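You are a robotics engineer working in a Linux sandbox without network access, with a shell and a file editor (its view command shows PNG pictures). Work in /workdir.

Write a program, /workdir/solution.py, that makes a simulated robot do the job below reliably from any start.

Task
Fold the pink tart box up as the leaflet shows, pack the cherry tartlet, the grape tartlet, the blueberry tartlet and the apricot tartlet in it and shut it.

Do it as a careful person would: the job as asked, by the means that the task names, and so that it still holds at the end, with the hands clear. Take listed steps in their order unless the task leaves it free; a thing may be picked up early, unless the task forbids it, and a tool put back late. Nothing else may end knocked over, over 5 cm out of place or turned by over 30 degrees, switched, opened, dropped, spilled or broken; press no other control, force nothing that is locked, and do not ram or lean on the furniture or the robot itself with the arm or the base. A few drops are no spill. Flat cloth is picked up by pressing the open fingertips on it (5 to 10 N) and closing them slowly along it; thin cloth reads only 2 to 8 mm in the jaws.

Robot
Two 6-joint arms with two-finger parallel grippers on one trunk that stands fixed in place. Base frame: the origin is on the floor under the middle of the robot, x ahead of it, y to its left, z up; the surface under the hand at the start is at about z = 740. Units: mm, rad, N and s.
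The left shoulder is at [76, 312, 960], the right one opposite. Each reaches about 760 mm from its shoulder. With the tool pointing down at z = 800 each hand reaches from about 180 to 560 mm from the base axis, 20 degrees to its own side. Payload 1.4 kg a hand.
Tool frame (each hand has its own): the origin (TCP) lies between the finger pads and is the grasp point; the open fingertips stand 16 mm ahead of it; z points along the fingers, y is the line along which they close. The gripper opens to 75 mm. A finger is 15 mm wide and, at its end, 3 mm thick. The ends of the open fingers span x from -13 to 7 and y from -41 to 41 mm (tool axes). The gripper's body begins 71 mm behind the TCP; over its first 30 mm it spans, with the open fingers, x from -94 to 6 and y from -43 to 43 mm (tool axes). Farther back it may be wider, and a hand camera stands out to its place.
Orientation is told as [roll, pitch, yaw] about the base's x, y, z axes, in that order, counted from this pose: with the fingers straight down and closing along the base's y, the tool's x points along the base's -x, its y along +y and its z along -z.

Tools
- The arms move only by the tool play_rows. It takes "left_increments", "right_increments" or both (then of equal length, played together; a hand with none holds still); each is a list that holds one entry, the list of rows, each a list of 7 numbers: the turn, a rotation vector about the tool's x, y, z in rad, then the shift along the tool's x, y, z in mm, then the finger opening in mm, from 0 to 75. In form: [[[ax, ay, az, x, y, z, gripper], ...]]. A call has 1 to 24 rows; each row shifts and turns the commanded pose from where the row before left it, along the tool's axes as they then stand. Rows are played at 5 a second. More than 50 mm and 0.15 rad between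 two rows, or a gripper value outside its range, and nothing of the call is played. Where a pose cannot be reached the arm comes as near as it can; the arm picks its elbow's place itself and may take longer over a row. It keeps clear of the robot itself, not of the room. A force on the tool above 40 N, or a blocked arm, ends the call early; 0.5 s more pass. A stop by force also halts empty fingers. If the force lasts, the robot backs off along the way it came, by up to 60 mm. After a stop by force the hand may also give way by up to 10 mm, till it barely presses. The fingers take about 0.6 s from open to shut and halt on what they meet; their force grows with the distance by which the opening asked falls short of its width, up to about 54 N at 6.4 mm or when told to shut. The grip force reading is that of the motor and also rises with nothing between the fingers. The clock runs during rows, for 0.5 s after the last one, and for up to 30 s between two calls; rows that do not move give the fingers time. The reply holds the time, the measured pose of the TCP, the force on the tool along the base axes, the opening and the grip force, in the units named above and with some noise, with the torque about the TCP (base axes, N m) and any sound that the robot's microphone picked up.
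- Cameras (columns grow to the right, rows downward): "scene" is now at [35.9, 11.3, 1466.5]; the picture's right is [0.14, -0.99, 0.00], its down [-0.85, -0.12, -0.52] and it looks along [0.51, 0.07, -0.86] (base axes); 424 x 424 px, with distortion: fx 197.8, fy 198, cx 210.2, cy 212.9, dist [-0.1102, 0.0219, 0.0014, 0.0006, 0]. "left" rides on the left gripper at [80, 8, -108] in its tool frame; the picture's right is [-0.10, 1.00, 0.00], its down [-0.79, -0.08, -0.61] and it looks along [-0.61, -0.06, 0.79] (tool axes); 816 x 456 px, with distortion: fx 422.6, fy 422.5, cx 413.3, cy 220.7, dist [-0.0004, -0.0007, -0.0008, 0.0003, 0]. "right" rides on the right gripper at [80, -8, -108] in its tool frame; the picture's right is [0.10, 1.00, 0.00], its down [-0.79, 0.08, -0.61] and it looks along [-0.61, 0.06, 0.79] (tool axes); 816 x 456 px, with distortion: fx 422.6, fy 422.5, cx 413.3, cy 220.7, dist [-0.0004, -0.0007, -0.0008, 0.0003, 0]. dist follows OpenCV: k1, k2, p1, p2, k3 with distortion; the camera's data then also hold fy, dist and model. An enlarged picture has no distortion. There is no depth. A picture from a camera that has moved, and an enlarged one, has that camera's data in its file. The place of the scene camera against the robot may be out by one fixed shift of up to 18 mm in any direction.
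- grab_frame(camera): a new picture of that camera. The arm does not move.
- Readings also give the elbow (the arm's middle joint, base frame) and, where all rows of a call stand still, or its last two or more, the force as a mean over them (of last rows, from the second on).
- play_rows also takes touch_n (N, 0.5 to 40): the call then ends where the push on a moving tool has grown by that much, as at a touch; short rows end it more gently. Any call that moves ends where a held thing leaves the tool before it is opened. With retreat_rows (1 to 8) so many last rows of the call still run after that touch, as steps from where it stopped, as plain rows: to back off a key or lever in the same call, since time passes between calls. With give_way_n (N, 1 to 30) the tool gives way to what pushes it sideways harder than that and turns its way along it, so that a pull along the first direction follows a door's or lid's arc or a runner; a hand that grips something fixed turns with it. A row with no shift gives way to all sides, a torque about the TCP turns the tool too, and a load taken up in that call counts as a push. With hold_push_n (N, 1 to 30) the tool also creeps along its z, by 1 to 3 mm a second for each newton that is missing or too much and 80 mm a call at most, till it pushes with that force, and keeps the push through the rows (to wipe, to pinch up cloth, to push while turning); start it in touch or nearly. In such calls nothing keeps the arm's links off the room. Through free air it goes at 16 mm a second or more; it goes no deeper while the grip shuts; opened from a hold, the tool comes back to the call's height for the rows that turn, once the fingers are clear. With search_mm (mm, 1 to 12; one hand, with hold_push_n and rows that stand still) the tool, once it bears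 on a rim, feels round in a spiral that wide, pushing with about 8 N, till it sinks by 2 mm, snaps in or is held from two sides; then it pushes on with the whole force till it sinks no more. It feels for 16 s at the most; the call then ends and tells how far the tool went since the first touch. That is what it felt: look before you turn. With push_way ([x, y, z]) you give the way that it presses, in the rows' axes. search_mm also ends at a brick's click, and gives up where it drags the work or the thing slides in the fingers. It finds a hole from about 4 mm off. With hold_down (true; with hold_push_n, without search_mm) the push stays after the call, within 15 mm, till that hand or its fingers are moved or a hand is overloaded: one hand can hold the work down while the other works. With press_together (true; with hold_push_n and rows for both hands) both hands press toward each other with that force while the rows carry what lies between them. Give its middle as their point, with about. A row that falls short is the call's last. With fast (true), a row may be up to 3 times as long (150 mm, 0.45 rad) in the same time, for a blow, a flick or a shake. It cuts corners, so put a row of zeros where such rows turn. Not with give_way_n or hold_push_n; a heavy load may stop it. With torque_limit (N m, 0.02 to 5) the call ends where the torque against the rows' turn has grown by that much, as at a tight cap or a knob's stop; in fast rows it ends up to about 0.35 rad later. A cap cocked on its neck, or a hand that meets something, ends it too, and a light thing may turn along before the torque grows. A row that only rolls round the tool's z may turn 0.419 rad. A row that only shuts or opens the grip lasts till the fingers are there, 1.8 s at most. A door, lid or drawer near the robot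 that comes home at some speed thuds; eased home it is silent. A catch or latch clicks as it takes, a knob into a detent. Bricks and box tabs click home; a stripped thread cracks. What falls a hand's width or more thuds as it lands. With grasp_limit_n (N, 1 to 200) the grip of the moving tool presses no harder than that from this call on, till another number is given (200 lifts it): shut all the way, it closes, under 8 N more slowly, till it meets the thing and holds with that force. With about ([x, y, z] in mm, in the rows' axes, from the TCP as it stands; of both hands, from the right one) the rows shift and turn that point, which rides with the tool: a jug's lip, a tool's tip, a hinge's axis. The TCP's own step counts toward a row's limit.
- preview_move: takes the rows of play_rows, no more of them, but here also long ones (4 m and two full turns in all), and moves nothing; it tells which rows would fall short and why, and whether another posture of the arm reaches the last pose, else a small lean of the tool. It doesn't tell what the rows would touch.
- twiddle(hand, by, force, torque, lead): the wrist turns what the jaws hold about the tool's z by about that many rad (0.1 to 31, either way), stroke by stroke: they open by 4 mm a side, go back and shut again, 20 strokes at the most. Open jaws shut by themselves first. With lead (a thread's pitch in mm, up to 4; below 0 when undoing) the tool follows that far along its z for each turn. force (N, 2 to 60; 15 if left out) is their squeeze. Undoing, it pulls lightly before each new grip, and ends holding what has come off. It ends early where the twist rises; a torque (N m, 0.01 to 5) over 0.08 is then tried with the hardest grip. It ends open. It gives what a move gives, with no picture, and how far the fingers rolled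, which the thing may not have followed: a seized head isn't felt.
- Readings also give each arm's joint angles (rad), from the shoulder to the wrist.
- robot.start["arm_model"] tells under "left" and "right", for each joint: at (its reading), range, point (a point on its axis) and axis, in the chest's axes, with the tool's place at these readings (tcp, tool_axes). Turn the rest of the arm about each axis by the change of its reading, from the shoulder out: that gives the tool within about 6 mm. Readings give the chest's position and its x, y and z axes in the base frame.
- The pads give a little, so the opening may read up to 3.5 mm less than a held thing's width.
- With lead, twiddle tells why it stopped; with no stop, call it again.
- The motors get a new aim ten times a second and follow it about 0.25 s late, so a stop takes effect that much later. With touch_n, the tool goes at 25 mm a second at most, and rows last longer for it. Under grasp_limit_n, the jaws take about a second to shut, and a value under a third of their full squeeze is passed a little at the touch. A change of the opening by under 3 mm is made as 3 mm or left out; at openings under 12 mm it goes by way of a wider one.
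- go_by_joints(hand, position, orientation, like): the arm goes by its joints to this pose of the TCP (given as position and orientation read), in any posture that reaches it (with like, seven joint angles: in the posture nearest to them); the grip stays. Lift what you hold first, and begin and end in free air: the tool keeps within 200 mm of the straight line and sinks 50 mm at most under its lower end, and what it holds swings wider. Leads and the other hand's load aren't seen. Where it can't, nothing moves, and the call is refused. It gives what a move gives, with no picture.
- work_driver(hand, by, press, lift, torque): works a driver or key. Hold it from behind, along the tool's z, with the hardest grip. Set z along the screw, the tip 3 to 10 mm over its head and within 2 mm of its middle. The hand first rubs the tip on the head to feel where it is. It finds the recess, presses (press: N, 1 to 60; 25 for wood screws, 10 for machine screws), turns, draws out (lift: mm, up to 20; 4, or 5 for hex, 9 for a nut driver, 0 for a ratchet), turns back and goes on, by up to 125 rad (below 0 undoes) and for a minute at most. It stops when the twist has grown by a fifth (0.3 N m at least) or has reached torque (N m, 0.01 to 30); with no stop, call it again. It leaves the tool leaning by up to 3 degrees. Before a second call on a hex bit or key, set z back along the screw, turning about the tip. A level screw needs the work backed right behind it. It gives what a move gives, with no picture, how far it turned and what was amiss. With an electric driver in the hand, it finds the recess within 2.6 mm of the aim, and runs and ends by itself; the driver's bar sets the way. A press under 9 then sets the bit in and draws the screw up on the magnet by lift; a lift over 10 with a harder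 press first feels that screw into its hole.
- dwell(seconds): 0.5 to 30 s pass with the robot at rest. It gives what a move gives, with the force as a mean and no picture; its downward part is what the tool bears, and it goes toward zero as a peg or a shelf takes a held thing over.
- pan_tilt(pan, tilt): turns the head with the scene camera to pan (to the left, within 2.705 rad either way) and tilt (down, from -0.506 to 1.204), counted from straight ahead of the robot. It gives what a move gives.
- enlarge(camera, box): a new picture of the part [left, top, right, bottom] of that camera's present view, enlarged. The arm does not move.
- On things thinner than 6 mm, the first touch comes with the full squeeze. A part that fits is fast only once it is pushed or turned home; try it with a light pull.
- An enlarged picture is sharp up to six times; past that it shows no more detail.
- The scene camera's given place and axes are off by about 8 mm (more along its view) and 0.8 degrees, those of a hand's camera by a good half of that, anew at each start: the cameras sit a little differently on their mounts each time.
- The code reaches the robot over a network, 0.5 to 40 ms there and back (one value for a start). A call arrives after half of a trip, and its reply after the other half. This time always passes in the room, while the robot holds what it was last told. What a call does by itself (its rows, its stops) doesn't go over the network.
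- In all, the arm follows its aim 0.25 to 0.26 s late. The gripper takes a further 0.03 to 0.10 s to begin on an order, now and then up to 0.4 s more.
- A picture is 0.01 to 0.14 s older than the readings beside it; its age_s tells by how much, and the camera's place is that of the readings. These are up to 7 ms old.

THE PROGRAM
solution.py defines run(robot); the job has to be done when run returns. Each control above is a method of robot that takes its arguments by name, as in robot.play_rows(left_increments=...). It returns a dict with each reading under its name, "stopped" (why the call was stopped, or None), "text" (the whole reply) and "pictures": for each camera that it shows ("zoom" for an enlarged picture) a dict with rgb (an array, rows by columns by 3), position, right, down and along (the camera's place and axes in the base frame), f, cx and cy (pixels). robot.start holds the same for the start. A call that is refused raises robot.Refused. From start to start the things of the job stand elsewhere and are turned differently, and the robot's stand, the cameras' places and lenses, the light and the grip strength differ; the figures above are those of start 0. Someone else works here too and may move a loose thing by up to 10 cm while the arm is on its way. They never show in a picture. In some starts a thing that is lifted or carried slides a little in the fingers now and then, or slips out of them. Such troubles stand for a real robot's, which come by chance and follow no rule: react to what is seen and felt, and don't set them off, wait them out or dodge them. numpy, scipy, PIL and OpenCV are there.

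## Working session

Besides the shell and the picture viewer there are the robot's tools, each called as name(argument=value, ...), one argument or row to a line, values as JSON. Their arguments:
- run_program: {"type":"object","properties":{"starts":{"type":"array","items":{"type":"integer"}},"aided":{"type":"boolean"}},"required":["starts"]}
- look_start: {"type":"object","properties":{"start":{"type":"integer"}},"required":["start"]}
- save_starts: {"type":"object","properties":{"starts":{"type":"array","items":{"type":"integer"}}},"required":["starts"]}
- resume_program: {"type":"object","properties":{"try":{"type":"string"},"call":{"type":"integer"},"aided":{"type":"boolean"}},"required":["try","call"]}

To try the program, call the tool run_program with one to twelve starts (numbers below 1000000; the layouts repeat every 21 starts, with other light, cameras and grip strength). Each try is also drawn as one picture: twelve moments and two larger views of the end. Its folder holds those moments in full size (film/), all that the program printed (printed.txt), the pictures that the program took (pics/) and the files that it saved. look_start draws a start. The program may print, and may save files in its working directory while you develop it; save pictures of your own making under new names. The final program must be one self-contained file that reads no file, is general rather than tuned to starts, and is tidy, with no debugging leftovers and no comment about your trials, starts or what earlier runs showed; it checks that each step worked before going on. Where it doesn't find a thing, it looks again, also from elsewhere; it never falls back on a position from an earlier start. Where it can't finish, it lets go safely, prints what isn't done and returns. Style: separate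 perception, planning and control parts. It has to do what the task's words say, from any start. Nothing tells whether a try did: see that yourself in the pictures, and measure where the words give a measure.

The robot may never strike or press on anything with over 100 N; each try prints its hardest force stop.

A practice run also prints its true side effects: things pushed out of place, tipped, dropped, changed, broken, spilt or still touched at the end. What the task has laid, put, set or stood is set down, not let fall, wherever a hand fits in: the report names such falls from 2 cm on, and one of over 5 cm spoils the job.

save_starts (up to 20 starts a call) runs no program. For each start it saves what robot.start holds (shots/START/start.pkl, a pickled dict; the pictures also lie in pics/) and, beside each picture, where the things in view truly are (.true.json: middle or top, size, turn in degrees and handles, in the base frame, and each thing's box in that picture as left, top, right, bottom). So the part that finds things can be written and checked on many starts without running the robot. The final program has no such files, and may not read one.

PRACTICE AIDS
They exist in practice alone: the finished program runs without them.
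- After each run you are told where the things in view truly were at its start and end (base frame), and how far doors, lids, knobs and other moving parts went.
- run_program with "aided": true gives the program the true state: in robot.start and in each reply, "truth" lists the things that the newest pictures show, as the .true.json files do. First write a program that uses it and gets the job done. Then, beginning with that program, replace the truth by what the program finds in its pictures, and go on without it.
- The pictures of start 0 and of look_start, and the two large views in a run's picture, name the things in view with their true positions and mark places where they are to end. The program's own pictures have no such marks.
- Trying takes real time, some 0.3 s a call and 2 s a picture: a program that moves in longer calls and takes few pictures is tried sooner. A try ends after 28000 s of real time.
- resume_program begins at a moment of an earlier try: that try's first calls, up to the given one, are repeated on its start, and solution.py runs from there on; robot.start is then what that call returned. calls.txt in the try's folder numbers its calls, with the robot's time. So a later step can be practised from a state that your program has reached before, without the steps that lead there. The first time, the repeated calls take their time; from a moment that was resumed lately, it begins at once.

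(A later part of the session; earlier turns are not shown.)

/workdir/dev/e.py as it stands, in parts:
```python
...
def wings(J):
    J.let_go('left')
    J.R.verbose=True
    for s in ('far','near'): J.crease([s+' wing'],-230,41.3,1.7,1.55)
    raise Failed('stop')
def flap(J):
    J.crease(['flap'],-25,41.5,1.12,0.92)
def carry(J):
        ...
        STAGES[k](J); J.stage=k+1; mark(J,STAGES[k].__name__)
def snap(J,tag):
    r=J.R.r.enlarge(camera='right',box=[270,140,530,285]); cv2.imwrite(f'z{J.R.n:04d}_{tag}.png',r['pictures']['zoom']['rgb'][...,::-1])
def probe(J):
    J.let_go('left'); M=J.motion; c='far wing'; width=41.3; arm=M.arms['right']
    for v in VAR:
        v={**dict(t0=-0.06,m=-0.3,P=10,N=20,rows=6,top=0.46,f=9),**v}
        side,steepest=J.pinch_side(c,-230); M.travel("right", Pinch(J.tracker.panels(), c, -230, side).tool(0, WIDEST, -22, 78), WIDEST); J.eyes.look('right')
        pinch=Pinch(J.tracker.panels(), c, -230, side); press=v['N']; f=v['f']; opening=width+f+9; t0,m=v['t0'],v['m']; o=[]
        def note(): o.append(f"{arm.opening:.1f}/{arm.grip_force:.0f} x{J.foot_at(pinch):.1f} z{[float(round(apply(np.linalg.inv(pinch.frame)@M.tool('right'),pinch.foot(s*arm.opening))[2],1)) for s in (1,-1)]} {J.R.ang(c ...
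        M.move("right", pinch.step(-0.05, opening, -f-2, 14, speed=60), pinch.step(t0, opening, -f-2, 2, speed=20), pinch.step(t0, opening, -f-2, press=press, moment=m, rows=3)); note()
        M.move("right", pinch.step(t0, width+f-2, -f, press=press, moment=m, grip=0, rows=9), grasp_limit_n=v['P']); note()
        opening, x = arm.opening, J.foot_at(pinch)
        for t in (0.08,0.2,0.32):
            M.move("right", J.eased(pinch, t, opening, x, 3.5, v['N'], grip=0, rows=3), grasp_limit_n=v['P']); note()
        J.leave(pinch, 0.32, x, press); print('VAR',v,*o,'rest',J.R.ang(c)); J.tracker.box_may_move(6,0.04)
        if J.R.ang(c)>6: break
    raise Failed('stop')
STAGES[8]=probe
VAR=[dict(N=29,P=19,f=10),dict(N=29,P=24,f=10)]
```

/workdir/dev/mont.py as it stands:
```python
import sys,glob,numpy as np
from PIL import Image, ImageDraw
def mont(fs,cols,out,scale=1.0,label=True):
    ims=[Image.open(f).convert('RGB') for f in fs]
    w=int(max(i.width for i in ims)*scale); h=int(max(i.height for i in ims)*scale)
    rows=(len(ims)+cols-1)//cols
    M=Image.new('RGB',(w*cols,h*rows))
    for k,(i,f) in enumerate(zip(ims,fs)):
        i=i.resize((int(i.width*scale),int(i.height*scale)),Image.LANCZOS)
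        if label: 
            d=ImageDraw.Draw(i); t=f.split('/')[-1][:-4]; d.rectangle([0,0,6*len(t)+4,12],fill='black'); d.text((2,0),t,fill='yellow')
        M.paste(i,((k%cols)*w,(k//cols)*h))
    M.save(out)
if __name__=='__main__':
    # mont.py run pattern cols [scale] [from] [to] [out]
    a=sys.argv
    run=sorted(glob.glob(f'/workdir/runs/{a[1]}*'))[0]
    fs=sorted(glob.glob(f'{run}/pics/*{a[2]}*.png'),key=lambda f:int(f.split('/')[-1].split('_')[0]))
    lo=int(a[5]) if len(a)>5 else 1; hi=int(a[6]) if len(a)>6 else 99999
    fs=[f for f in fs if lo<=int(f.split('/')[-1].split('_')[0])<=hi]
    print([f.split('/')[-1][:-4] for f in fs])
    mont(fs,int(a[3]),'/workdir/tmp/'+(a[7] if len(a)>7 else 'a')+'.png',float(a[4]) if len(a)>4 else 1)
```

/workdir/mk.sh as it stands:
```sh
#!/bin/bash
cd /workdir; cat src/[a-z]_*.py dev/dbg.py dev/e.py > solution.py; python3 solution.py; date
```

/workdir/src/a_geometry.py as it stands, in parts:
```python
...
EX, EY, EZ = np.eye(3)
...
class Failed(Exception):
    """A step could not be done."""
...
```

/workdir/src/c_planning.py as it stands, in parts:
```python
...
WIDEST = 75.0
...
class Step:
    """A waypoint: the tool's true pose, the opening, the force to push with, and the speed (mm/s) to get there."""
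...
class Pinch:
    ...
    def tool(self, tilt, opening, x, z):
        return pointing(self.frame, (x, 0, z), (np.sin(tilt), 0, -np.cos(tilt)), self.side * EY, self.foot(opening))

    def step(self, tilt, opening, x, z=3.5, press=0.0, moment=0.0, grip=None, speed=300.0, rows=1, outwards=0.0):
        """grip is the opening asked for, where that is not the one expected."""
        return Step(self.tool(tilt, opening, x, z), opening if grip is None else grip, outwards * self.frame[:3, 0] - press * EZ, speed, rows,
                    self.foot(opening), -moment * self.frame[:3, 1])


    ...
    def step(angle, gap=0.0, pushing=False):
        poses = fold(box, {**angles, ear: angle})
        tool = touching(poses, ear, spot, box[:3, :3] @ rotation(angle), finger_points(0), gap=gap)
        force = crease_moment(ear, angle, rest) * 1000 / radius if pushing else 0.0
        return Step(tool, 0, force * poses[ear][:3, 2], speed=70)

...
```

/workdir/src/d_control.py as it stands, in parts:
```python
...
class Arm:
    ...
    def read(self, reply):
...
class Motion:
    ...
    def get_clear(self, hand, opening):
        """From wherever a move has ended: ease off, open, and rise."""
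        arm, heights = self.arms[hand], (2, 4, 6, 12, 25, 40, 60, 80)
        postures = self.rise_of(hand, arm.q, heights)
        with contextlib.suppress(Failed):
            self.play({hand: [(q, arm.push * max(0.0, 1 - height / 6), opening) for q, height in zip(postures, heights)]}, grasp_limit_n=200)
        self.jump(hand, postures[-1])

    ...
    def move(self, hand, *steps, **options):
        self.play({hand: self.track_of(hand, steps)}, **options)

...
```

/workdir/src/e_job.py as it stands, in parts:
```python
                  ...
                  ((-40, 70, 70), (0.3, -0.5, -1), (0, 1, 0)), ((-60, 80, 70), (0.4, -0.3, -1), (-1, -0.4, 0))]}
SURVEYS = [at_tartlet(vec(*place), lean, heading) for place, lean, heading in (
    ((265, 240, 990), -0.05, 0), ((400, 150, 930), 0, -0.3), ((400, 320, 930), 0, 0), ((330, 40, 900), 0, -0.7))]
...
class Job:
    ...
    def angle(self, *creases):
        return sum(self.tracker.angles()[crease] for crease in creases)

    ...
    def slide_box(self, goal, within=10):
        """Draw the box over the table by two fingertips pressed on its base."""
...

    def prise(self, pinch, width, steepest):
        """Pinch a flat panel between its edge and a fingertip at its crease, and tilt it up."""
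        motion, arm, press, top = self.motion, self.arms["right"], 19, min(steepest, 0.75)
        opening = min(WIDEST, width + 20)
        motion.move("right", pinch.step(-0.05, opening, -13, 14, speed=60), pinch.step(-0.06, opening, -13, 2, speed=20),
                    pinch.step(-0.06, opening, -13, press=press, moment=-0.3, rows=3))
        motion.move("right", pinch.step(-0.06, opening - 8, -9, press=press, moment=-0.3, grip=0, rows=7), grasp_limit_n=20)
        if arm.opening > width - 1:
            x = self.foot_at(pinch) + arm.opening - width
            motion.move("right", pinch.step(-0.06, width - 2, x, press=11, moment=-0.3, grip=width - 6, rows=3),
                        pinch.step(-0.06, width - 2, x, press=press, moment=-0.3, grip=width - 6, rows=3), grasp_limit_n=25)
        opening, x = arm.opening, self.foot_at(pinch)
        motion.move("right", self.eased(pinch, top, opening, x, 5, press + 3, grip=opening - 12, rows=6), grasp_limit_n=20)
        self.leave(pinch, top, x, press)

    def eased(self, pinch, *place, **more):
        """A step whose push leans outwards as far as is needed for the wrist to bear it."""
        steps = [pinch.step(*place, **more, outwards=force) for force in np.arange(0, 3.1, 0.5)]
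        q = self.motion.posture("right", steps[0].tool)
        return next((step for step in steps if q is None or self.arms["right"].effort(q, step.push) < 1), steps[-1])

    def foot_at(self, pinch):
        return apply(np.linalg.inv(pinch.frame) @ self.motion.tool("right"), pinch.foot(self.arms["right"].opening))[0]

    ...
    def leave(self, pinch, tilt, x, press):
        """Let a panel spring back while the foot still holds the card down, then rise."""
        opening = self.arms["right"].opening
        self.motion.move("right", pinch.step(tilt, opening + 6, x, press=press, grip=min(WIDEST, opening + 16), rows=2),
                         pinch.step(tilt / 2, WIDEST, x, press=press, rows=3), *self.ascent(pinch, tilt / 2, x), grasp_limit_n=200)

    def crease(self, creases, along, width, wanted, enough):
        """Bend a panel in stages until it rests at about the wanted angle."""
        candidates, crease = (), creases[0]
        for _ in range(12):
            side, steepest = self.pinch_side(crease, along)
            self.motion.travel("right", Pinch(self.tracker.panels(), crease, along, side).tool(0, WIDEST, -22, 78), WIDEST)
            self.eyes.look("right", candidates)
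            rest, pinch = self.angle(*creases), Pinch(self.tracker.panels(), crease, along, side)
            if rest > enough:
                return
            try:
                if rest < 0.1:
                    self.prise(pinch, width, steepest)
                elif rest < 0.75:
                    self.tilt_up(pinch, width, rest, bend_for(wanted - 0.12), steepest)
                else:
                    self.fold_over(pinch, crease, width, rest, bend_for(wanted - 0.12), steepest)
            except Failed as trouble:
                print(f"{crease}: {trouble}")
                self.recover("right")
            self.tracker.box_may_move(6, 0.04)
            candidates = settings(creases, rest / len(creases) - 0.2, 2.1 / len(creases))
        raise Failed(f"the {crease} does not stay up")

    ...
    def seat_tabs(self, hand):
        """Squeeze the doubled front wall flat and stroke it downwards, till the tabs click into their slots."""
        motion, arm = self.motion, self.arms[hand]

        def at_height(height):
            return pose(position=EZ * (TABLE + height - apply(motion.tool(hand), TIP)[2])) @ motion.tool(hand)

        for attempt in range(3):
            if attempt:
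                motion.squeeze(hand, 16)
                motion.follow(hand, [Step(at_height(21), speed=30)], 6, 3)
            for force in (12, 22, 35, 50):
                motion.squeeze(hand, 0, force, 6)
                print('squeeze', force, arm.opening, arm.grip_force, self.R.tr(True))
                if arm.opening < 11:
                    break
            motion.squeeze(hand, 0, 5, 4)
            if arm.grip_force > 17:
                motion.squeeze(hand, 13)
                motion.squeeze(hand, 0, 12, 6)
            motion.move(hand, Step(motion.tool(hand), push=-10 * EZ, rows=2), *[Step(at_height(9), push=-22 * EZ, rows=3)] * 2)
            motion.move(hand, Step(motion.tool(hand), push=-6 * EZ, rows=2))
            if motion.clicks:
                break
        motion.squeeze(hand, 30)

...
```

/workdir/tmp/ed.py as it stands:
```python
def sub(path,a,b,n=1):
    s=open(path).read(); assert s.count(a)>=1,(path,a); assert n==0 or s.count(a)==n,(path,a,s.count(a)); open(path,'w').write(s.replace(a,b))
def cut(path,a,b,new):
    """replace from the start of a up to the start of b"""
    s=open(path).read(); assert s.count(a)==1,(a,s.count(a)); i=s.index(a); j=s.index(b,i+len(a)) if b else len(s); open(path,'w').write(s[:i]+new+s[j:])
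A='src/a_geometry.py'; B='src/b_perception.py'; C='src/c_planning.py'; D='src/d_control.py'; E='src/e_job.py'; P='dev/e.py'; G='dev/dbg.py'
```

resume_program(
  try="runs/067_start13",
  call=417,
  aided=true,
)

```text
start 13: the program ran to its end; ended at 621 s after 28 calls; force stops 0; side effects: none; picture: runs/073_start13/film.png
truly, at the start (base frame, mm): pink tart box middle [510.0, -142.0, 742.0], turned 180.0 degrees; cherry tartlet middle [547.0, 182.0, 762.0], turned 100.0 degrees; grape tartlet middle [532.0, 267.0, 762.0], turned 123.0 degrees; blueberry tartlet middle [448.0, 164.0, 762.0], turned 146.0 degrees; apricot tartlet middle [433.0, 249.0, 762.0], turned 169.0 degrees; pink tart box right front ear middle [404.0, -29.0, 741.0], turned to 0.0 degrees (shut 90.0, open 0.0); pink tart box right side middle [404.0, -141.0, 742.0], turned to -0.0 degrees (shut 90.0, open 0.0); pink tart box front wall middle [510.0, -30.0, 741.0], turned to 0.0 degrees (shut 90.0, open 0.0); pink tart box wall top middle [510.0, -2.0, 741.0], turned to -0.0 degrees (shut 90.0, open 0.0); pink tart box right back ear middle [404.0, -252.0, 742.0], turned to -0.0 degrees (shut 90.0, open 0.0); pink tart box inner wall middle [510.0, 25.0, 741.0], turned to -0.0 degrees (shut 90.0, open 0.0); pink tart box back wall middle [510.0, -253.0, 742.0], turned to -0.0 degrees (shut 90.0, open 0.0); pastry board middle [490.0, 216.0, 746.0], turned 100.0 degrees; pink tart box left front ear middle [616.0, -29.0, 741.0], turned to 0.0 degrees (shut 90.0, open 0.0); pink tart box right lid wing middle [414.0, -362.0, 741.0], turned to 0.0 degrees (shut 90.0, open 0.0); pink tart box left side middle [616.0, -142.0, 742.0], turned to -0.0 degrees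 (shut 90.0, open 0.0)
truly, at the end (base frame, mm): pink tart box middle [406.0, -200.0, 742.0], turned 177.0 degrees; pink tart box inside top [406.0, -202.0, 743.0], turned 177.0 degrees; grape tartlet middle [532.0, 267.0, 762.0], turned 123.0 degrees; pink tart box wall top middle [410.0, -117.0, 790.0], turned to 90.9 degrees (shut 90.0, open 0.0); pink tart box left lid wing middle [491.0, -425.0, 742.0], turned to 1.3 degrees (shut 90.0, open 0.0); pink tart box inner wall middle [410.0, -121.0, 766.0], turned to 88.2 degrees (shut 90.0, open 0.0); pink tart box right side middle [325.0, -196.0, 766.0], turned to 90.0 degrees (shut 90.0, open 0.0); pink tart box front wall middle [410.0, -113.0, 766.0], turned to 89.4 degrees (shut 90.0, open 0.0); pink tart box left side middle [488.0, -204.0, 766.0], turned to 89.4 degrees (shut 90.0, open 0.0); pink tart box right back ear middle [348.0, -282.0, 766.0], turned to 87.4 degrees (shut 90.0, open 0.0); pink tart box left back ear middle [456.0, -288.0, 766.0], turned to 85.6 degrees (shut 90.0, open 0.0); pink tart box lid middle [396.0, -417.0, 741.0], turned to 0.0 degrees (shut 90.0, open 0.0); pink tart box back wall middle [401.0, -311.0, 742.0], turned to -0.0 degrees (shut 90.0, open 0.0); pink tart box lid flap middle [391.0, -518.0, 742.0], turned to 0.1 degrees (shut 90.0, open 0.0); pink tart box right lid wing middle [300.0, -416.0, 742.0], turned to 0.1 degrees (shut 90.0, open 0.0); box leaflet middle [782.0, -228.0, 873.0], turned -93.0 degrees
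truly, parts that move: pink tart box right front ear turns from 90 (shut) to 0 (open) degrees: 0 at the start, 0 to 0 on the way, 0 at the end; pink tart box right side turns from 90 (shut) to 0 (open) degrees: -0 at the start, -0 to 90 on the way, 90 at the end; pink tart box front wall turns from 90 (shut) to 0 (open) degrees: 0 at the start, 0 to 89.4 on the way, 89.4 at the end; pink tart box wall top turns from 90 (shut) to 0 (open) degrees: -0 at the start, -0 to 90.9 on the way, 90.9 at the end; pink tart box right back ear turns from 90 (shut) to 0 (open) degrees: -0 at the start, -0 to 87.5 on the way, 87.4 at the end; pink tart box inner wall turns from 90 (shut) to 0 (open) degrees: -0 at the start, -0 to 88.2 on the way, 88.2 at the end; pink tart box back wall turns from 90 (shut) to 0 (open) degrees: -0 at the start, -0.1 to -0 on the way, -0 at the end; pink tart box left front ear turns from 90 (shut) to 0 (open) degrees: 0 at the start, 0 to 89.6 on the way, 89.6 at the end
```

```bash
cd /workdir && grep -E "VAR|FAIL" runs/073_start13/out.txt | cut -c1-420; python3 dev/mont.py 073_start13 zoom 3 0.55
```

```text
VAR {'t0': -0.06, 'm': -0.3, 'P': 19, 'N': 29, 'rows': 6, 'top': 0.46, 'f': 10} 60.2/0 x-8.8 z[4.1, 1.3] 0 | 49.3/16 x-8.9 z[3.6, 1.3] 1 | 49.0/16 x-8.6 z[3.5, 7.8] 10 | 33.3/0 x-5.1 z[4.3, 10.9] 1 | 7.3/0 x-1.0 z[4.7, 6.8] 1 | rest 0.7
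VAR {'t0': -0.06, 'm': -0.3, 'P': 24, 'N': 29, 'rows': 6, 'top': 0.46, 'f': 10} 59.9/0 x-9.3 z[3.8, 0.9] 1 | 48.2/22 x-6.8 z[3.7, 1.5] 1 | 47.9/20 x-7.4 z[3.9, 7.9] 11 | 28.8/0 x-0.9 z[4.5, 10.4] 1 | 3.6/0 x2.6 z[4.5, 5.5] 1 | rest 1.3
FAILED stop ['exp:2127', 'probe:2144']
['471_zoom', '473_zoom', '475_zoom', '477_zoom', '479_zoom', '485_zoom', '488_zoom', '490_zoom', '492_zoom', '494_zoom']
```

View /workdir/tmp/a.png

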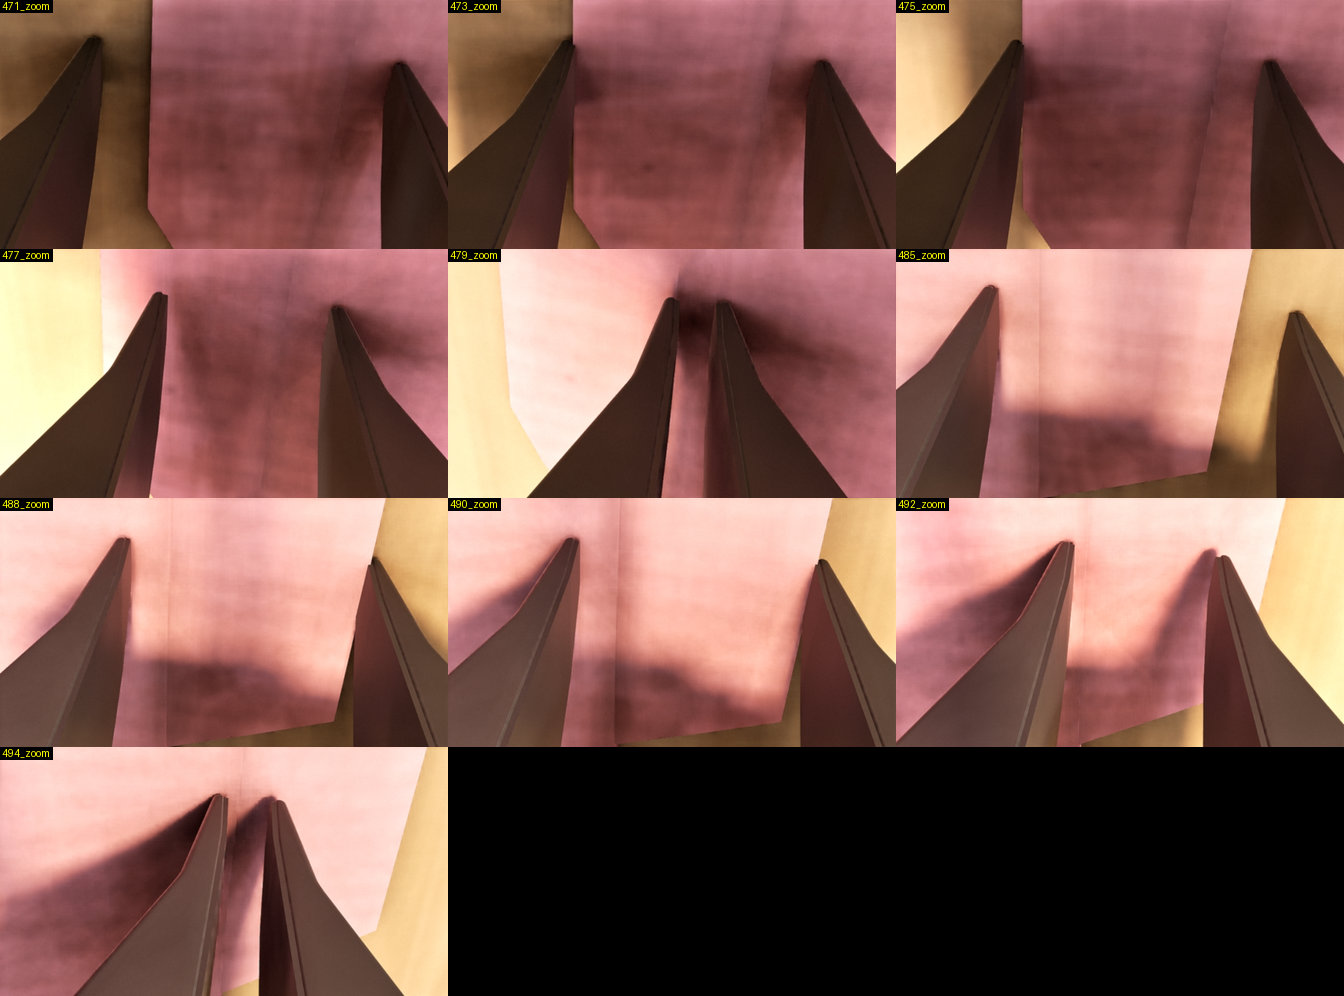

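```bash
cd /workdir && python3 - <<'E'
exec(open('tmp/ed.py').read())
sub(P,"for t in (0.08,0.2,0.32):","for t in (0.42,):")
sub(P,"J.eased(pinch, t, opening, x, 3.5, v['N'], grip=0, rows=3)","J.eased(pinch, t, opening, x, 3.5, 23, grip=0, rows=4)")
sub(P,"J.leave(pinch, 0.32, x, press)","J.leave(pinch, 0.42, x, 20)")
sub(P,"; snap(J,len(o))","")
sub(P,"VAR=[dict(N=29,P=19,f=10),dict(N=29,P=24,f=10)]","VAR=[dict(N=26,P=14,f=7),dict(N=26,P=19,f=7),dict(N=26,P=10,f=7)]")
E
./mk.sh
```

```text
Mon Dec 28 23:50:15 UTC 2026
```

resume_program(
  try="runs/067_start13",
  call=417,
  aided=true,
)

```text
start 13: the program ran to its end; ended at 615 s after 14 calls; force stops 0; side effects: none; picture: runs/074_start13/film.png
truly, at the start (base frame, mm): pink tart box middle [510.0, -142.0, 742.0], turned 180.0 degrees; cherry tartlet middle [547.0, 182.0, 762.0], turned 100.0 degrees; grape tartlet middle [532.0, 267.0, 762.0], turned 123.0 degrees; blueberry tartlet middle [448.0, 164.0, 762.0], turned 146.0 degrees; apricot tartlet middle [433.0, 249.0, 762.0], turned 169.0 degrees; pink tart box right front ear middle [404.0, -29.0, 741.0], turned to 0.0 degrees (shut 90.0, open 0.0); pink tart box right side middle [404.0, -141.0, 742.0], turned to -0.0 degrees (shut 90.0, open 0.0); pink tart box front wall middle [510.0, -30.0, 741.0], turned to 0.0 degrees (shut 90.0, open 0.0); pink tart box wall top middle [510.0, -2.0, 741.0], turned to -0.0 degrees (shut 90.0, open 0.0); pink tart box right back ear middle [404.0, -252.0, 742.0], turned to -0.0 degrees (shut 90.0, open 0.0); pink tart box inner wall middle [510.0, 25.0, 741.0], turned to -0.0 degrees (shut 90.0, open 0.0); pink tart box back wall middle [510.0, -253.0, 742.0], turned to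 -0.0 degrees (shut 90.0, open 0.0); pastry board middle [490.0, 216.0, 746.0], turned 100.0 degrees; pink tart box left front ear middle [616.0, -29.0, 741.0], turned to 0.0 degrees (shut 90.0, open 0.0); pink tart box right lid wing middle [414.0, -362.0, 741.0], turned to 0.0 degrees (shut 90.0, open 0.0); pink tart box left side middle [616.0, -142.0, 742.0], turned to -0.0 degrees (shut 90.0, open 0.0)
truly, at the end (base frame, mm): pink tart box middle [400.0, -200.0, 742.0], turned 176.0 degrees; pink tart box inside top [400.0, -202.0, 743.0], turned 176.0 degrees; grape tartlet middle [532.0, 267.0, 762.0], turned 123.0 degrees; pink tart box wall top middle [406.0, -117.0, 790.0], turned to 90.9 degrees (shut 90.0, open 0.0); pink tart box inner wall middle [406.0, -121.0, 766.0], turned to 88.2 degrees (shut 90.0, open 0.0); pink tart box left lid wing middle [481.0, -426.0, 744.0], turned to 7.4 degrees (shut 90.0, open 0.0); pink tart box front wall middle [406.0, -113.0, 766.0], turned to 89.4 degrees (shut 90.0, open 0.0); pink tart box right side middle [319.0, -195.0, 766.0], turned to 90.0 degrees (shut 90.0, open 0.0); pink tart box left side middle [482.0, -205.0, 766.0], turned to 89.4 degrees (shut 90.0, open 0.0); pink tart box right back ear middle [341.0, -281.0, 766.0], turned to 87.4 degrees (shut 90.0, open 0.0); pink tart box left back ear middle [449.0, -289.0, 766.0], turned to 85.6 degrees (shut 90.0, open 0.0); pink tart box lid middle [386.0, -417.0, 741.0], turned to 0.0 degrees (shut 90.0, open 0.0); pink tart box back wall middle [393.0, -311.0, 742.0], turned to -0.0 degrees (shut 90.0, open 0.0); pink tart box lid flap middle [379.0, -518.0, 742.0], turned to 0.1 degrees (shut 90.0, open 0.0); pink tart box right lid wing middle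 [290.0, -414.0, 742.0], turned to 0.1 degrees (shut 90.0, open 0.0); box leaflet middle [782.0, -228.0, 873.0], turned -93.0 degrees
truly, parts that move: pink tart box right front ear turns from 90 (shut) to 0 (open) degrees: 0 at the start, 0 to 0 on the way, 0 at the end; pink tart box right side turns from 90 (shut) to 0 (open) degrees: -0 at the start, -0 to 90 on the way, 90 at the end; pink tart box front wall turns from 90 (shut) to 0 (open) degrees: 0 at the start, 0 to 89.4 on the way, 89.4 at the end; pink tart box wall top turns from 90 (shut) to 0 (open) degrees: -0 at the start, -0 to 90.9 on the way, 90.9 at the end; pink tart box right back ear turns from 90 (shut) to 0 (open) degrees: -0 at the start, -0 to 87.5 on the way, 87.4 at the end; pink tart box inner wall turns from 90 (shut) to 0 (open) degrees: -0 at the start, -0 to 88.2 on the way, 88.2 at the end; pink tart box back wall turns from 90 (shut) to 0 (open) degrees: -0 at the start, -0.1 to -0 on the way, -0 at the end; pink tart box left front ear turns from 90 (shut) to 0 (open) degrees: 0 at the start, 0 to 89.6 on the way, 89.6 at the end
```

```bash
cd /workdir && grep -E "VAR|FAIL" runs/074_start13/out.txt | cut -c1-420
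```

```text
VAR {'t0': -0.06, 'm': -0.3, 'P': 14, 'N': 26, 'rows': 6, 'top': 0.46, 'f': 7} 57.1/1 x-5.3 z[4.6, 2.0] 0 | 45.4/16 x-4.7 z[4.4, 2.3] 1 | 27.7/0 x-2.1 z[4.7, 15.9] 2 | rest 1.5
VAR {'t0': -0.06, 'm': -0.3, 'P': 19, 'N': 26, 'rows': 6, 'top': 0.46, 'f': 7} 57.1/1 x-5.6 z[4.3, 1.6] 2 | 45.1/17 x-4.0 z[4.4, 2.2] 2 | 11.8/0 x5.7 z[5.0, 9.8] 7 | rest 7.4
FAILED stop ['exp:2127', 'probe:2144']
```

```bash
cd /workdir && python3 - <<'E'
exec(open('tmp/ed.py').read())
s=open(P).read(); s=s[:s.index('def snap(J')]; open(P,'w').write(s)
sub(P,"for s in ('far','near'): J.crease([s+' wing'],-230,41.3,1.7,1.55)\n    raise Failed('stop')","for s in ('near','far'): J.crease([s+' wing'],-230,41.3,1.7,1.55,True)")
sub(P,"J.crease(['flap'],-25,41.5,1.12,0.92)","J.crease(['flap'],-25,41.5,1.12,0.92,True)\n    if STOP: raise Failed('stop')")
open(P,'a').write("STOP=True\n")
cut(E,'    def prise(self','    def eased(','''    def prise(self, pinch, width, steepest, hooked):
        """Pinch a flat panel by its edge against a fingertip near its crease, and tilt it up before it can creep out.

        That fingertip holds by friction, or is hooked into the crease.
        """
        motion, arm, press, top = self.motion, self.arms["right"], 24, min(steepest, 0.75)
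        opening = min(WIDEST, width + 17)
        motion.move("right", pinch.step(-0.05, opening, -11, 14, speed=60), pinch.step(-0.06, opening, -11, 2, speed=20),
                    pinch.step(-0.06, opening, -11, press=press, moment=-0.3, rows=3))
        motion.move("right", pinch.step(-0.06, width + 6, -8, press=press, moment=-0.3, grip=0, rows=8), grasp_limit_n=19)
        if hooked and arm.opening > width - 1:
            x = self.foot_at(pinch) + arm.opening - width
            motion.move("right", pinch.step(-0.06, width - 2, x, press=11, moment=-0.3, grip=width - 6, rows=3),
                        pinch.step(-0.06, width - 2, x, press=21, moment=-0.3, grip=width - 6, rows=3), grasp_limit_n=25)
        opening, x = arm.opening, self.foot_at(pinch)
        motion.move("right", self.eased(pinch, top, opening, x, 4, 22, grip=opening - 12, rows=round(top / 0.125)), grasp_limit_n=19)
        self.leave(pinch, top, x, 19)

''')
sub(E,'''    def crease(self, creases, along, width, wanted, enough):
        """Bend a panel in stages until it rests at about the wanted angle."""
        candidates, crease = (), creases[0]
        for _ in range(12):
''','''    def crease(self, creases, along, width, wanted, enough, loose=False):
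        """Bend a panel in stages until it rests at about the wanted angle.  A loose box is drawn back when it has strayed."""
        candidates, crease = (), creases[0]
        for stroke in range(18):
            if loose:
                self.slide_box(WORK_PLACE, 26)
''')
sub(E,'''                if rest < 0.1:
                    self.prise(pinch, width, steepest)''','''                if rest < 0.14:
                    self.prise(pinch, width, steepest, rest > 0.06 or stroke % 3 == 0)''')
sub(E,'SURVEYS = [','WORK_PLACE, PACKING_PLACE = (397, -188), (380, -125)\nSURVEYS = [')
sub(E,'''            motion.move(hand, Step(motion.tool(hand), push=-10 * EZ, rows=2), *[Step(at_height(9), push=-22 * EZ, rows=3)] * 2)
''','''            with contextlib.suppress(Failed):
                motion.move(hand, Step(motion.tool(hand), push=-10 * EZ, rows=2), *[Step(at_height(9), push=-(18 + 2 * attempt) * EZ, rows=3)] * 2)
''')
E
./mk.sh && python3 dev/dry.py 5 | tail -3
```

```text
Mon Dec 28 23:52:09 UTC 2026
5 FAILED stop [51, 2072, 2134, 2117] STAGES[k](J); J.stage=k+1; mark(J,STAGES[k].__name__)
```

resume_program(
  try="runs/067_start13",
  call=417,
  aided=true,
)

```text
start 13: the program ran to its end; ended at 1256 s after 319 calls; force stops 0; side effects: none; picture: runs/075_start13/film.png
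truly, at the start (base frame, mm): pink tart box middle [510.0, -142.0, 742.0], turned 180.0 degrees; cherry tartlet middle [547.0, 182.0, 762.0], turned 100.0 degrees; grape tartlet middle [532.0, 267.0, 762.0], turned 123.0 degrees; blueberry tartlet middle [448.0, 164.0, 762.0], turned 146.0 degrees; apricot tartlet middle [433.0, 249.0, 762.0], turned 169.0 degrees; pink tart box right front ear middle [404.0, -29.0, 741.0], turned to 0.0 degrees (shut 90.0, open 0.0); pink tart box right side middle [404.0, -141.0, 742.0], turned to -0.0 degrees (shut 90.0, open 0.0); pink tart box front wall middle [510.0, -30.0, 741.0], turned to 0.0 degrees (shut 90.0, open 0.0); pink tart box wall top middle [510.0, -2.0, 741.0], turned to -0.0 degrees (shut 90.0, open 0.0); pink tart box right back ear middle [404.0, -252.0, 742.0], turned to -0.0 degrees (shut 90.0, open 0.0); pink tart box inner wall middle [510.0, 25.0, 741.0], turned to -0.0 degrees (shut 90.0, open 0.0); pink tart box back wall middle [510.0, -253.0, 742.0], turned to -0.0 degrees (shut 90.0, open 0.0); pastry board middle [490.0, 216.0, 746.0], turned 100.0 degrees; pink tart box left front ear middle [616.0, -29.0, 741.0], turned to 0.0 degrees (shut 90.0, open 0.0); pink tart box right lid wing middle [414.0, -362.0, 741.0], turned to 0.0 degrees (shut 90.0, open 0.0); pink tart box left side middle [616.0, -142.0, 742.0], turned to -0.0 degrees (shut 90.0, open 0.0)
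truly, at the end (base frame, mm): pink tart box middle [388.0, -184.0, 742.0], turned 172.0 degrees; cherry tartlet middle [547.0, 182.0, 762.0], turned 100.0 degrees; pink tart box inside top [388.0, -186.0, 743.0], turned 172.0 degrees; grape tartlet middle [532.0, 267.0, 762.0], turned 123.0 degrees; blueberry tartlet middle [448.0, 164.0, 762.0], turned 146.0 degrees; apricot tartlet middle [433.0, 249.0, 762.0], turned 169.0 degrees; pink tart box lid flap middle [345.0, -488.0, 760.0], turned to 65.1 degrees (shut 90.0, open 0.0); pink tart box right lid wing middle [284.0, -392.0, 760.0], turned to 97.2 degrees (shut 90.0, open 0.0); pink tart box lid middle [358.0, -399.0, 741.0], turned to 0.0 degrees (shut 90.0, open 0.0); pink tart box left lid wing middle [435.0, -414.0, 760.0], turned to 85.3 degrees (shut 90.0, open 0.0); pink tart box back wall middle [373.0, -295.0, 742.0], turned to -0.1 degrees (shut 90.0, open 0.0); pink tart box right back ear middle [323.0, -261.0, 766.0], turned to 86.7 degrees (shut 90.0, open 0.0); pink tart box left back ear middle [430.0, -277.0, 766.0], turned to 85.0 degrees (shut 90.0, open 0.0); pink tart box right side middle [308.0, -173.0, 766.0], turned to 90.0 degrees (shut 90.0, open 0.0); pink tart box left side middle [470.0, -196.0, 766.0], turned to 89.3 degrees (shut 90.0, open 0.0); pastry board middle [490.0, 216.0, 746.0], turned 100.0 degrees
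truly, parts that move: pink tart box right front ear turns from 90 (shut) to 0 (open) degrees: 0 at the start, 0 to 0 on the way, 0 at the end; pink tart box right side turns from 90 (shut) to 0 (open) degrees: -0 at the start, -0 to 90 on the way, 90 at the end; pink tart box front wall turns from 90 (shut) to 0 (open) degrees: 0 at the start, 0 to 89.4 on the way, 89.4 at the end; pink tart box wall top turns from 90 (shut) to 0 (open) degrees: -0 at the start, -0 to 90.9 on the way, 90.9 at the end; pink tart box right back ear turns from 90 (shut) to 0 (open) degrees: -0 at the start, -0 to 87.5 on the way, 86.7 at the end; pink tart box inner wall turns from 90 (shut) to 0 (open) degrees: -0 at the start, -0 to 88.3 on the way, 88.3 at the end; pink tart box back wall turns from 90 (shut) to 0 (open) degrees: -0 at the start, -0.1 to -0 on the way, -0.1 at the end; pink tart box left front ear turns from 90 (shut) to 0 (open) degrees: 0 at the start, 0 to 89.6 on the way, 89.6 at the end
```

```bash
cd /workdir && grep -vE "look#|descent|leave .*\| *$" runs/075_start13/out.txt | cut -c1-130 | sed -E 's/ e\[[^]]*\]//' | tail -90
```

```text
#555 slide_box r[7 -52 4][-5 22 4] F[-5 -5 9] g75/0 | (386,-189,1)y-11 
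#556 slide_box r[10 -48 95][-3 26 95] F[-0 0 -2] g75/0 | (386,-189,2)y-11 
#562 tilt_up r[47 -234 4][122 -234 2] F[-1 1 22] g75/0 | 
#563 tilt_up r[48 -234 4][115 -234 3] F[3 1 20] g67/4 | FW=23 
#564 tilt_up r[52 -234 5][111 -234 12] F[1 0 17] g60/3 | (385,-189,2)y-11 FW=34 
#565 tilt_up r[57 -234 5][108 -234 19] F[2 1 17] g52/3 | FW=46 
#566 tilt_up r[62 -234 5][100 -234 23] F[6 1 9] g41/4 | (384,-189,2)y-12 FW=49 
#567 tilt_up r[60 -235 6][89 -235 24] F[6 1 10] g34/11 | (382,-188,2)y-13 FW=51 
#569 leave r[54 -231 72][129 -231 72] F[-4 2 1] g75/0 | (379,-187,2)y-14 FW=26 
#571 slide_box r[17 -64 4][3 9 4] F[-8 1 10] g75/1 | (384,-191,1)y-14 
#572 slide_box r[21 -65 95][6 9 93] F[-1 -0 -1] g75/0 | (384,-191,2)y-14 
#576 slide_box r[28 -62 4][10 11 4] F[-7 1 10] g75/1 | (390,-194,1)y-13 
#577 slide_box r[31 -62 96][13 11 95] F[-0 1 -1] g75/0 | (391,-194,2)y-13 
#581 slide_box r[0 -62 5][-14 11 4] F[4 -2 11] g75/0 | (390,-194,1)y-13 
#582 slide_box r[3 -62 95][-10 12 95] F[-0 0 -2] g75/0 | (390,-194,2)y-13 
#588 tilt_up r[46 -230 4][121 -230 2] F[-1 -0 23] g75/1 | 
#589 tilt_up r[49 -230 4][113 -229 3] F[2 -0 19] g64/8 | FW=28 
#590 tilt_up r[51 -230 4][111 -229 10] F[2 -1 18] g60/4 | FW=40 
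#591 tilt_up r[56 -230 4][107 -229 17] F[1 0 18] g52/2 | FW=52 
#592 tilt_up r[60 -228 4][99 -228 19] F[2 -0 16] g42/4 | (388,-193,2)y-13 FW=57 
#593 tilt_up r[63 -226 5][90 -226 20] F[4 -1 9] g31/10 | (385,-190,2)y-14 FW=62 
#595 leave r[63 -227 71][137 -226 74] F[-4 2 1] g74/0 | (382,-188,2)y-15 FW=35 
#597 slide_box r[-2 -63 5][-17 10 4] F[5 0 14] g74/0 | (382,-188,1)y-15 
#598 slide_box r[0 -60 94][-14 13 94] F[1 0 -2] g74/0 | (382,-188,2)y-15 
#602 slide_box r[34 -64 4][14 9 4] F[-8 1 10] g75/1 | (390,-194,1)y-14 
#603 slide_box r[39 -63 93][18 9 91] F[-0 2 -3] g74/0 | (390,-194,2)y-14 
#607 slide_box r[4 -60 4][-12 13 4] F[1 -4 12] g74/0 | (388,-193,1)y-14 
#608 slide_box r[9 -62 94][-6 11 93] F[0 1 -2] g74/0 | (388,-193,2)y-14 
#614 tilt_up r[43 -235 4][117 -234 2] F[-1 2 22] g74/0 | 
#615 tilt_up r[44 -235 4][104 -234 2] F[-2 2 18] g60/5 | FW=47 
#616 tilt_up r[43 -234 4][91 -234 9] F[2 -0 20] g48/4 | FW=74 
#617 tilt_up r[43 -234 4][76 -234 12] F[0 0 20] g34/4 | FW=101 
#618 tilt_up r[42 -233 4][70 -232 16] F[1 1 20] g30/5 | FW=114 
#619 tilt_up r[47 -233 5][64 -233 15] F[3 1 12] g20/2 | (387,-193,2)y-14 FW=122 
#621 leave r[56 -232 72][130 -232 74] F[-4 2 1] g74/0 | (387,-192,2)y-14 FW=69 
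#623 slide_box r[0 -56 4][-15 17 5] F[-4 -5 10] g75/1 | (387,-191,1)y-14 
#624 slide_box r[2 -52 92][-14 21 92] F[1 1 -2] g74/0 | (386,-190,2)y-14 
#628 slide_box r[18 -68 5][2 5 4] F[-2 2 13] g75/1 | (386,-194,1)y-13 
#629 slide_box r[22 -67 94][5 6 93] F[-1 0 -1] g74/0 | (386,-195,1)y-13 
#633 slide_box r[8 -52 4][-7 21 4] F[-4 -4 11] g75/0 | (386,-192,1)y-13 
#634 slide_box r[11 -50 92][-4 23 92] F[-0 -1 -2] g74/0 | (386,-192,2)y-13 
#640 fold_over r[30 -235 4][105 -235 2] F[-0 2 20] g75/1 | 
#641 fold_over r[38 -235 4][62 -235 10] F[-4 -1 21] g25/2 | FW=152 
#643 fold_over r[36 -234 5][83 -234 28] F[-4 -0 19] g52/0 | FW=88 
#646 slide_box r[4 -53 4][-10 20 4] F[-5 -5 11] g75/1 | (387,-188,1)y-12 
#647 slide_box r[6 -51 91][-8 23 91] F[0 1 -2] g74/0 | (387,-188,2)y-12 
#651 slide_box r[11 -75 5][-1 -2 4] F[-0 6 14] g75/1 | (386,-194,1)y-11 
#652 slide_box r[16 -78 93][4 -4 92] F[-0 0 -2] g74/0 | (386,-195,2)y-11 
#656 slide_box r[4 -57 5][-8 17 4] F[-2 -4 12] g74/0 | (386,-194,1)y-11 
#657 slide_box r[8 -58 92][-3 15 91] F[0 1 -2] g74/0 | (386,-194,2)y-11 
#663 fold_over r[32 -236 4][106 -236 2] F[1 0 21] g74/1 | (385,-194,2)y-11 
#664 fold_over r[35 -235 4][60 -235 10] F[-4 0 20] g26/0 | (386,-194,2)y-11 FW=157 
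#666 fold_over r[35 -235 5][80 -236 27] F[-5 -1 23] g51/0 | FW=96 
#667 leave r[41 -232 70][116 -232 73] F[-4 2 1] g75/0 | FW=93 
#669 slide_box r[3 -54 4][-9 20 4] F[-4 -6 12] g75/0 | (387,-190,1)y-10 
#670 slide_box r[6 -51 91][-6 23 91] F[-0 1 -2] g75/0 | (387,-190,2)y-10 
#674 slide_box r[7 -68 4][-4 7 4] F[4 4 13] g75/0 | (387,-191,1)y-10 
#675 slide_box r[9 -68 92][-1 6 90] F[-0 0 -1] g75/0 | (386,-191,2)y-10 
#679 slide_box r[8 -67 5][-2 7 4] F[0 3 13] g75/0 | (386,-192,1)y-10 
#680 slide_box r[9 -67 91][-1 7 90] F[1 1 -2] g75/0 | (386,-192,2)y-10 
== CP 685 t=1154 wings | (386,-192,2)y-10 NS=90 FS=89 NBE=87 FBE=85 front=89 rim=91 inner=88 NW=97 FW=93 
#687 slide_box r[-1 -61 5][-12 13 4] F[-1 -3 12] g75/0 | (386,-192,1)y-10 
#688 slide_box r[1 -60 91][-10 14 91] F[0 1 -2] g75/0 | (386,-192,2)y-10 
#692 slide_box r[4 -63 5][-6 11 4] F[0 -0 12] g75/0 | (385,-192,1)y-9 
#693 slide_box r[7 -64 92][-3 10 90] F[2 1 -2] g75/0 | (385,-192,2)y-9 
#697 slide_box r[15 -66 5][3 8 4] F[-2 2 11] g75/0 | (385,-195,1)y-9 
#698 slide_box r[18 -67 92][5 7 90] F[0 -1 -2] g75/0 | (385,-196,2)y-9 
#704 prise r[-23 -292 4][-23 -351 1] F[-2 2 22] g59/0 | 
#705 prise r[-22 -295 3][-22 -343 1] F[-0 -3 21] g48/17 | (385,-199,2)y-9 
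#706 prise r[-22 -305 3][-22 -342 1] F[-1 2 22] g38/11 | (385,-198,2)y-9 
#707 prise r[-22 -302 5][-22 -329 28] F[-4 0 30] g36/14 | flap=45 
#708 leave r[-20 -317 72][-20 -392 74] F[-4 3 1] g75/0 | flap=17 FW=85 
#710 slide_box r[5 -50 4][-6 25 4] F[-5 -5 12] g75/1 | (387,-192,1)y-8 
#711 slide_box r[6 -48 91][-4 26 91] F[1 1 -2] g75/0 | (387,-192,2)y-8 
#717 tilt_up r[-21 -270 4][-21 -345 2] F[0 -1 22] g75/0 | 
#718 tilt_up r[-21 -278 4][-21 -337 3] F[-1 0 20] g60/10 | (387,-191,2)y-8 flap=20 
#719 tilt_up r[-21 -283 4][-21 -335 12] F[0 -0 19] g53/6 | flap=34 
#720 tilt_up r[-19 -285 4][-20 -328 18] F[-2 -1 18] g45/3 | (388,-187,2)y-8 flap=43 
#721 tilt_up r[-19 -290 4][-20 -323 23] F[-2 -2 23] g38/5 | (388,-185,2)y-8 flap=51 
#722 tilt_up r[-19 -290 4][-19 -318 27] F[-1 -3 22] g36/7 | flap=60 
#724 leave r[-24 -289 68][-25 -364 69] F[-3 3 0] g75/0 | (388,-184,2)y-8 flap=30 
#727 tilt_up r[-22 -268 4][-22 -343 2] F[-1 -1 22] g75/0 | 
#728 tilt_up r[-22 -268 4][-22 -334 2] F[1 -3 19] g66/3 | flap=32 
#729 tilt_up r[-21 -268 4][-22 -319 10] F[1 -1 21] g52/2 | flap=68 
#730 tilt_up r[-22 -268 4][-22 -302 14] F[2 0 19] g35/0 | flap=100 
#731 tilt_up r[-21 -267 4][-22 -292 17] F[-1 2 26] g29/0 | (389,-184,2)y-8 flap=118 
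#732 tilt_up r[-21 -266 4][-21 -294 24] F[-4 1 26] g34/0 | flap=115 
#734 leave r[-23 -280 68][-23 -355 70] F[-1 0 -2] g75/0 | (388,-184,2)y-8 flap=65 
FAILED stop ['exp:2134', 'flap:2117']
END 736 1255.6 (388,-184,2)y-8 NS=90 FS=89 NBE=87 FBE=85 rim=91 inner=88 flap=65 NW=97 FW=85 
```

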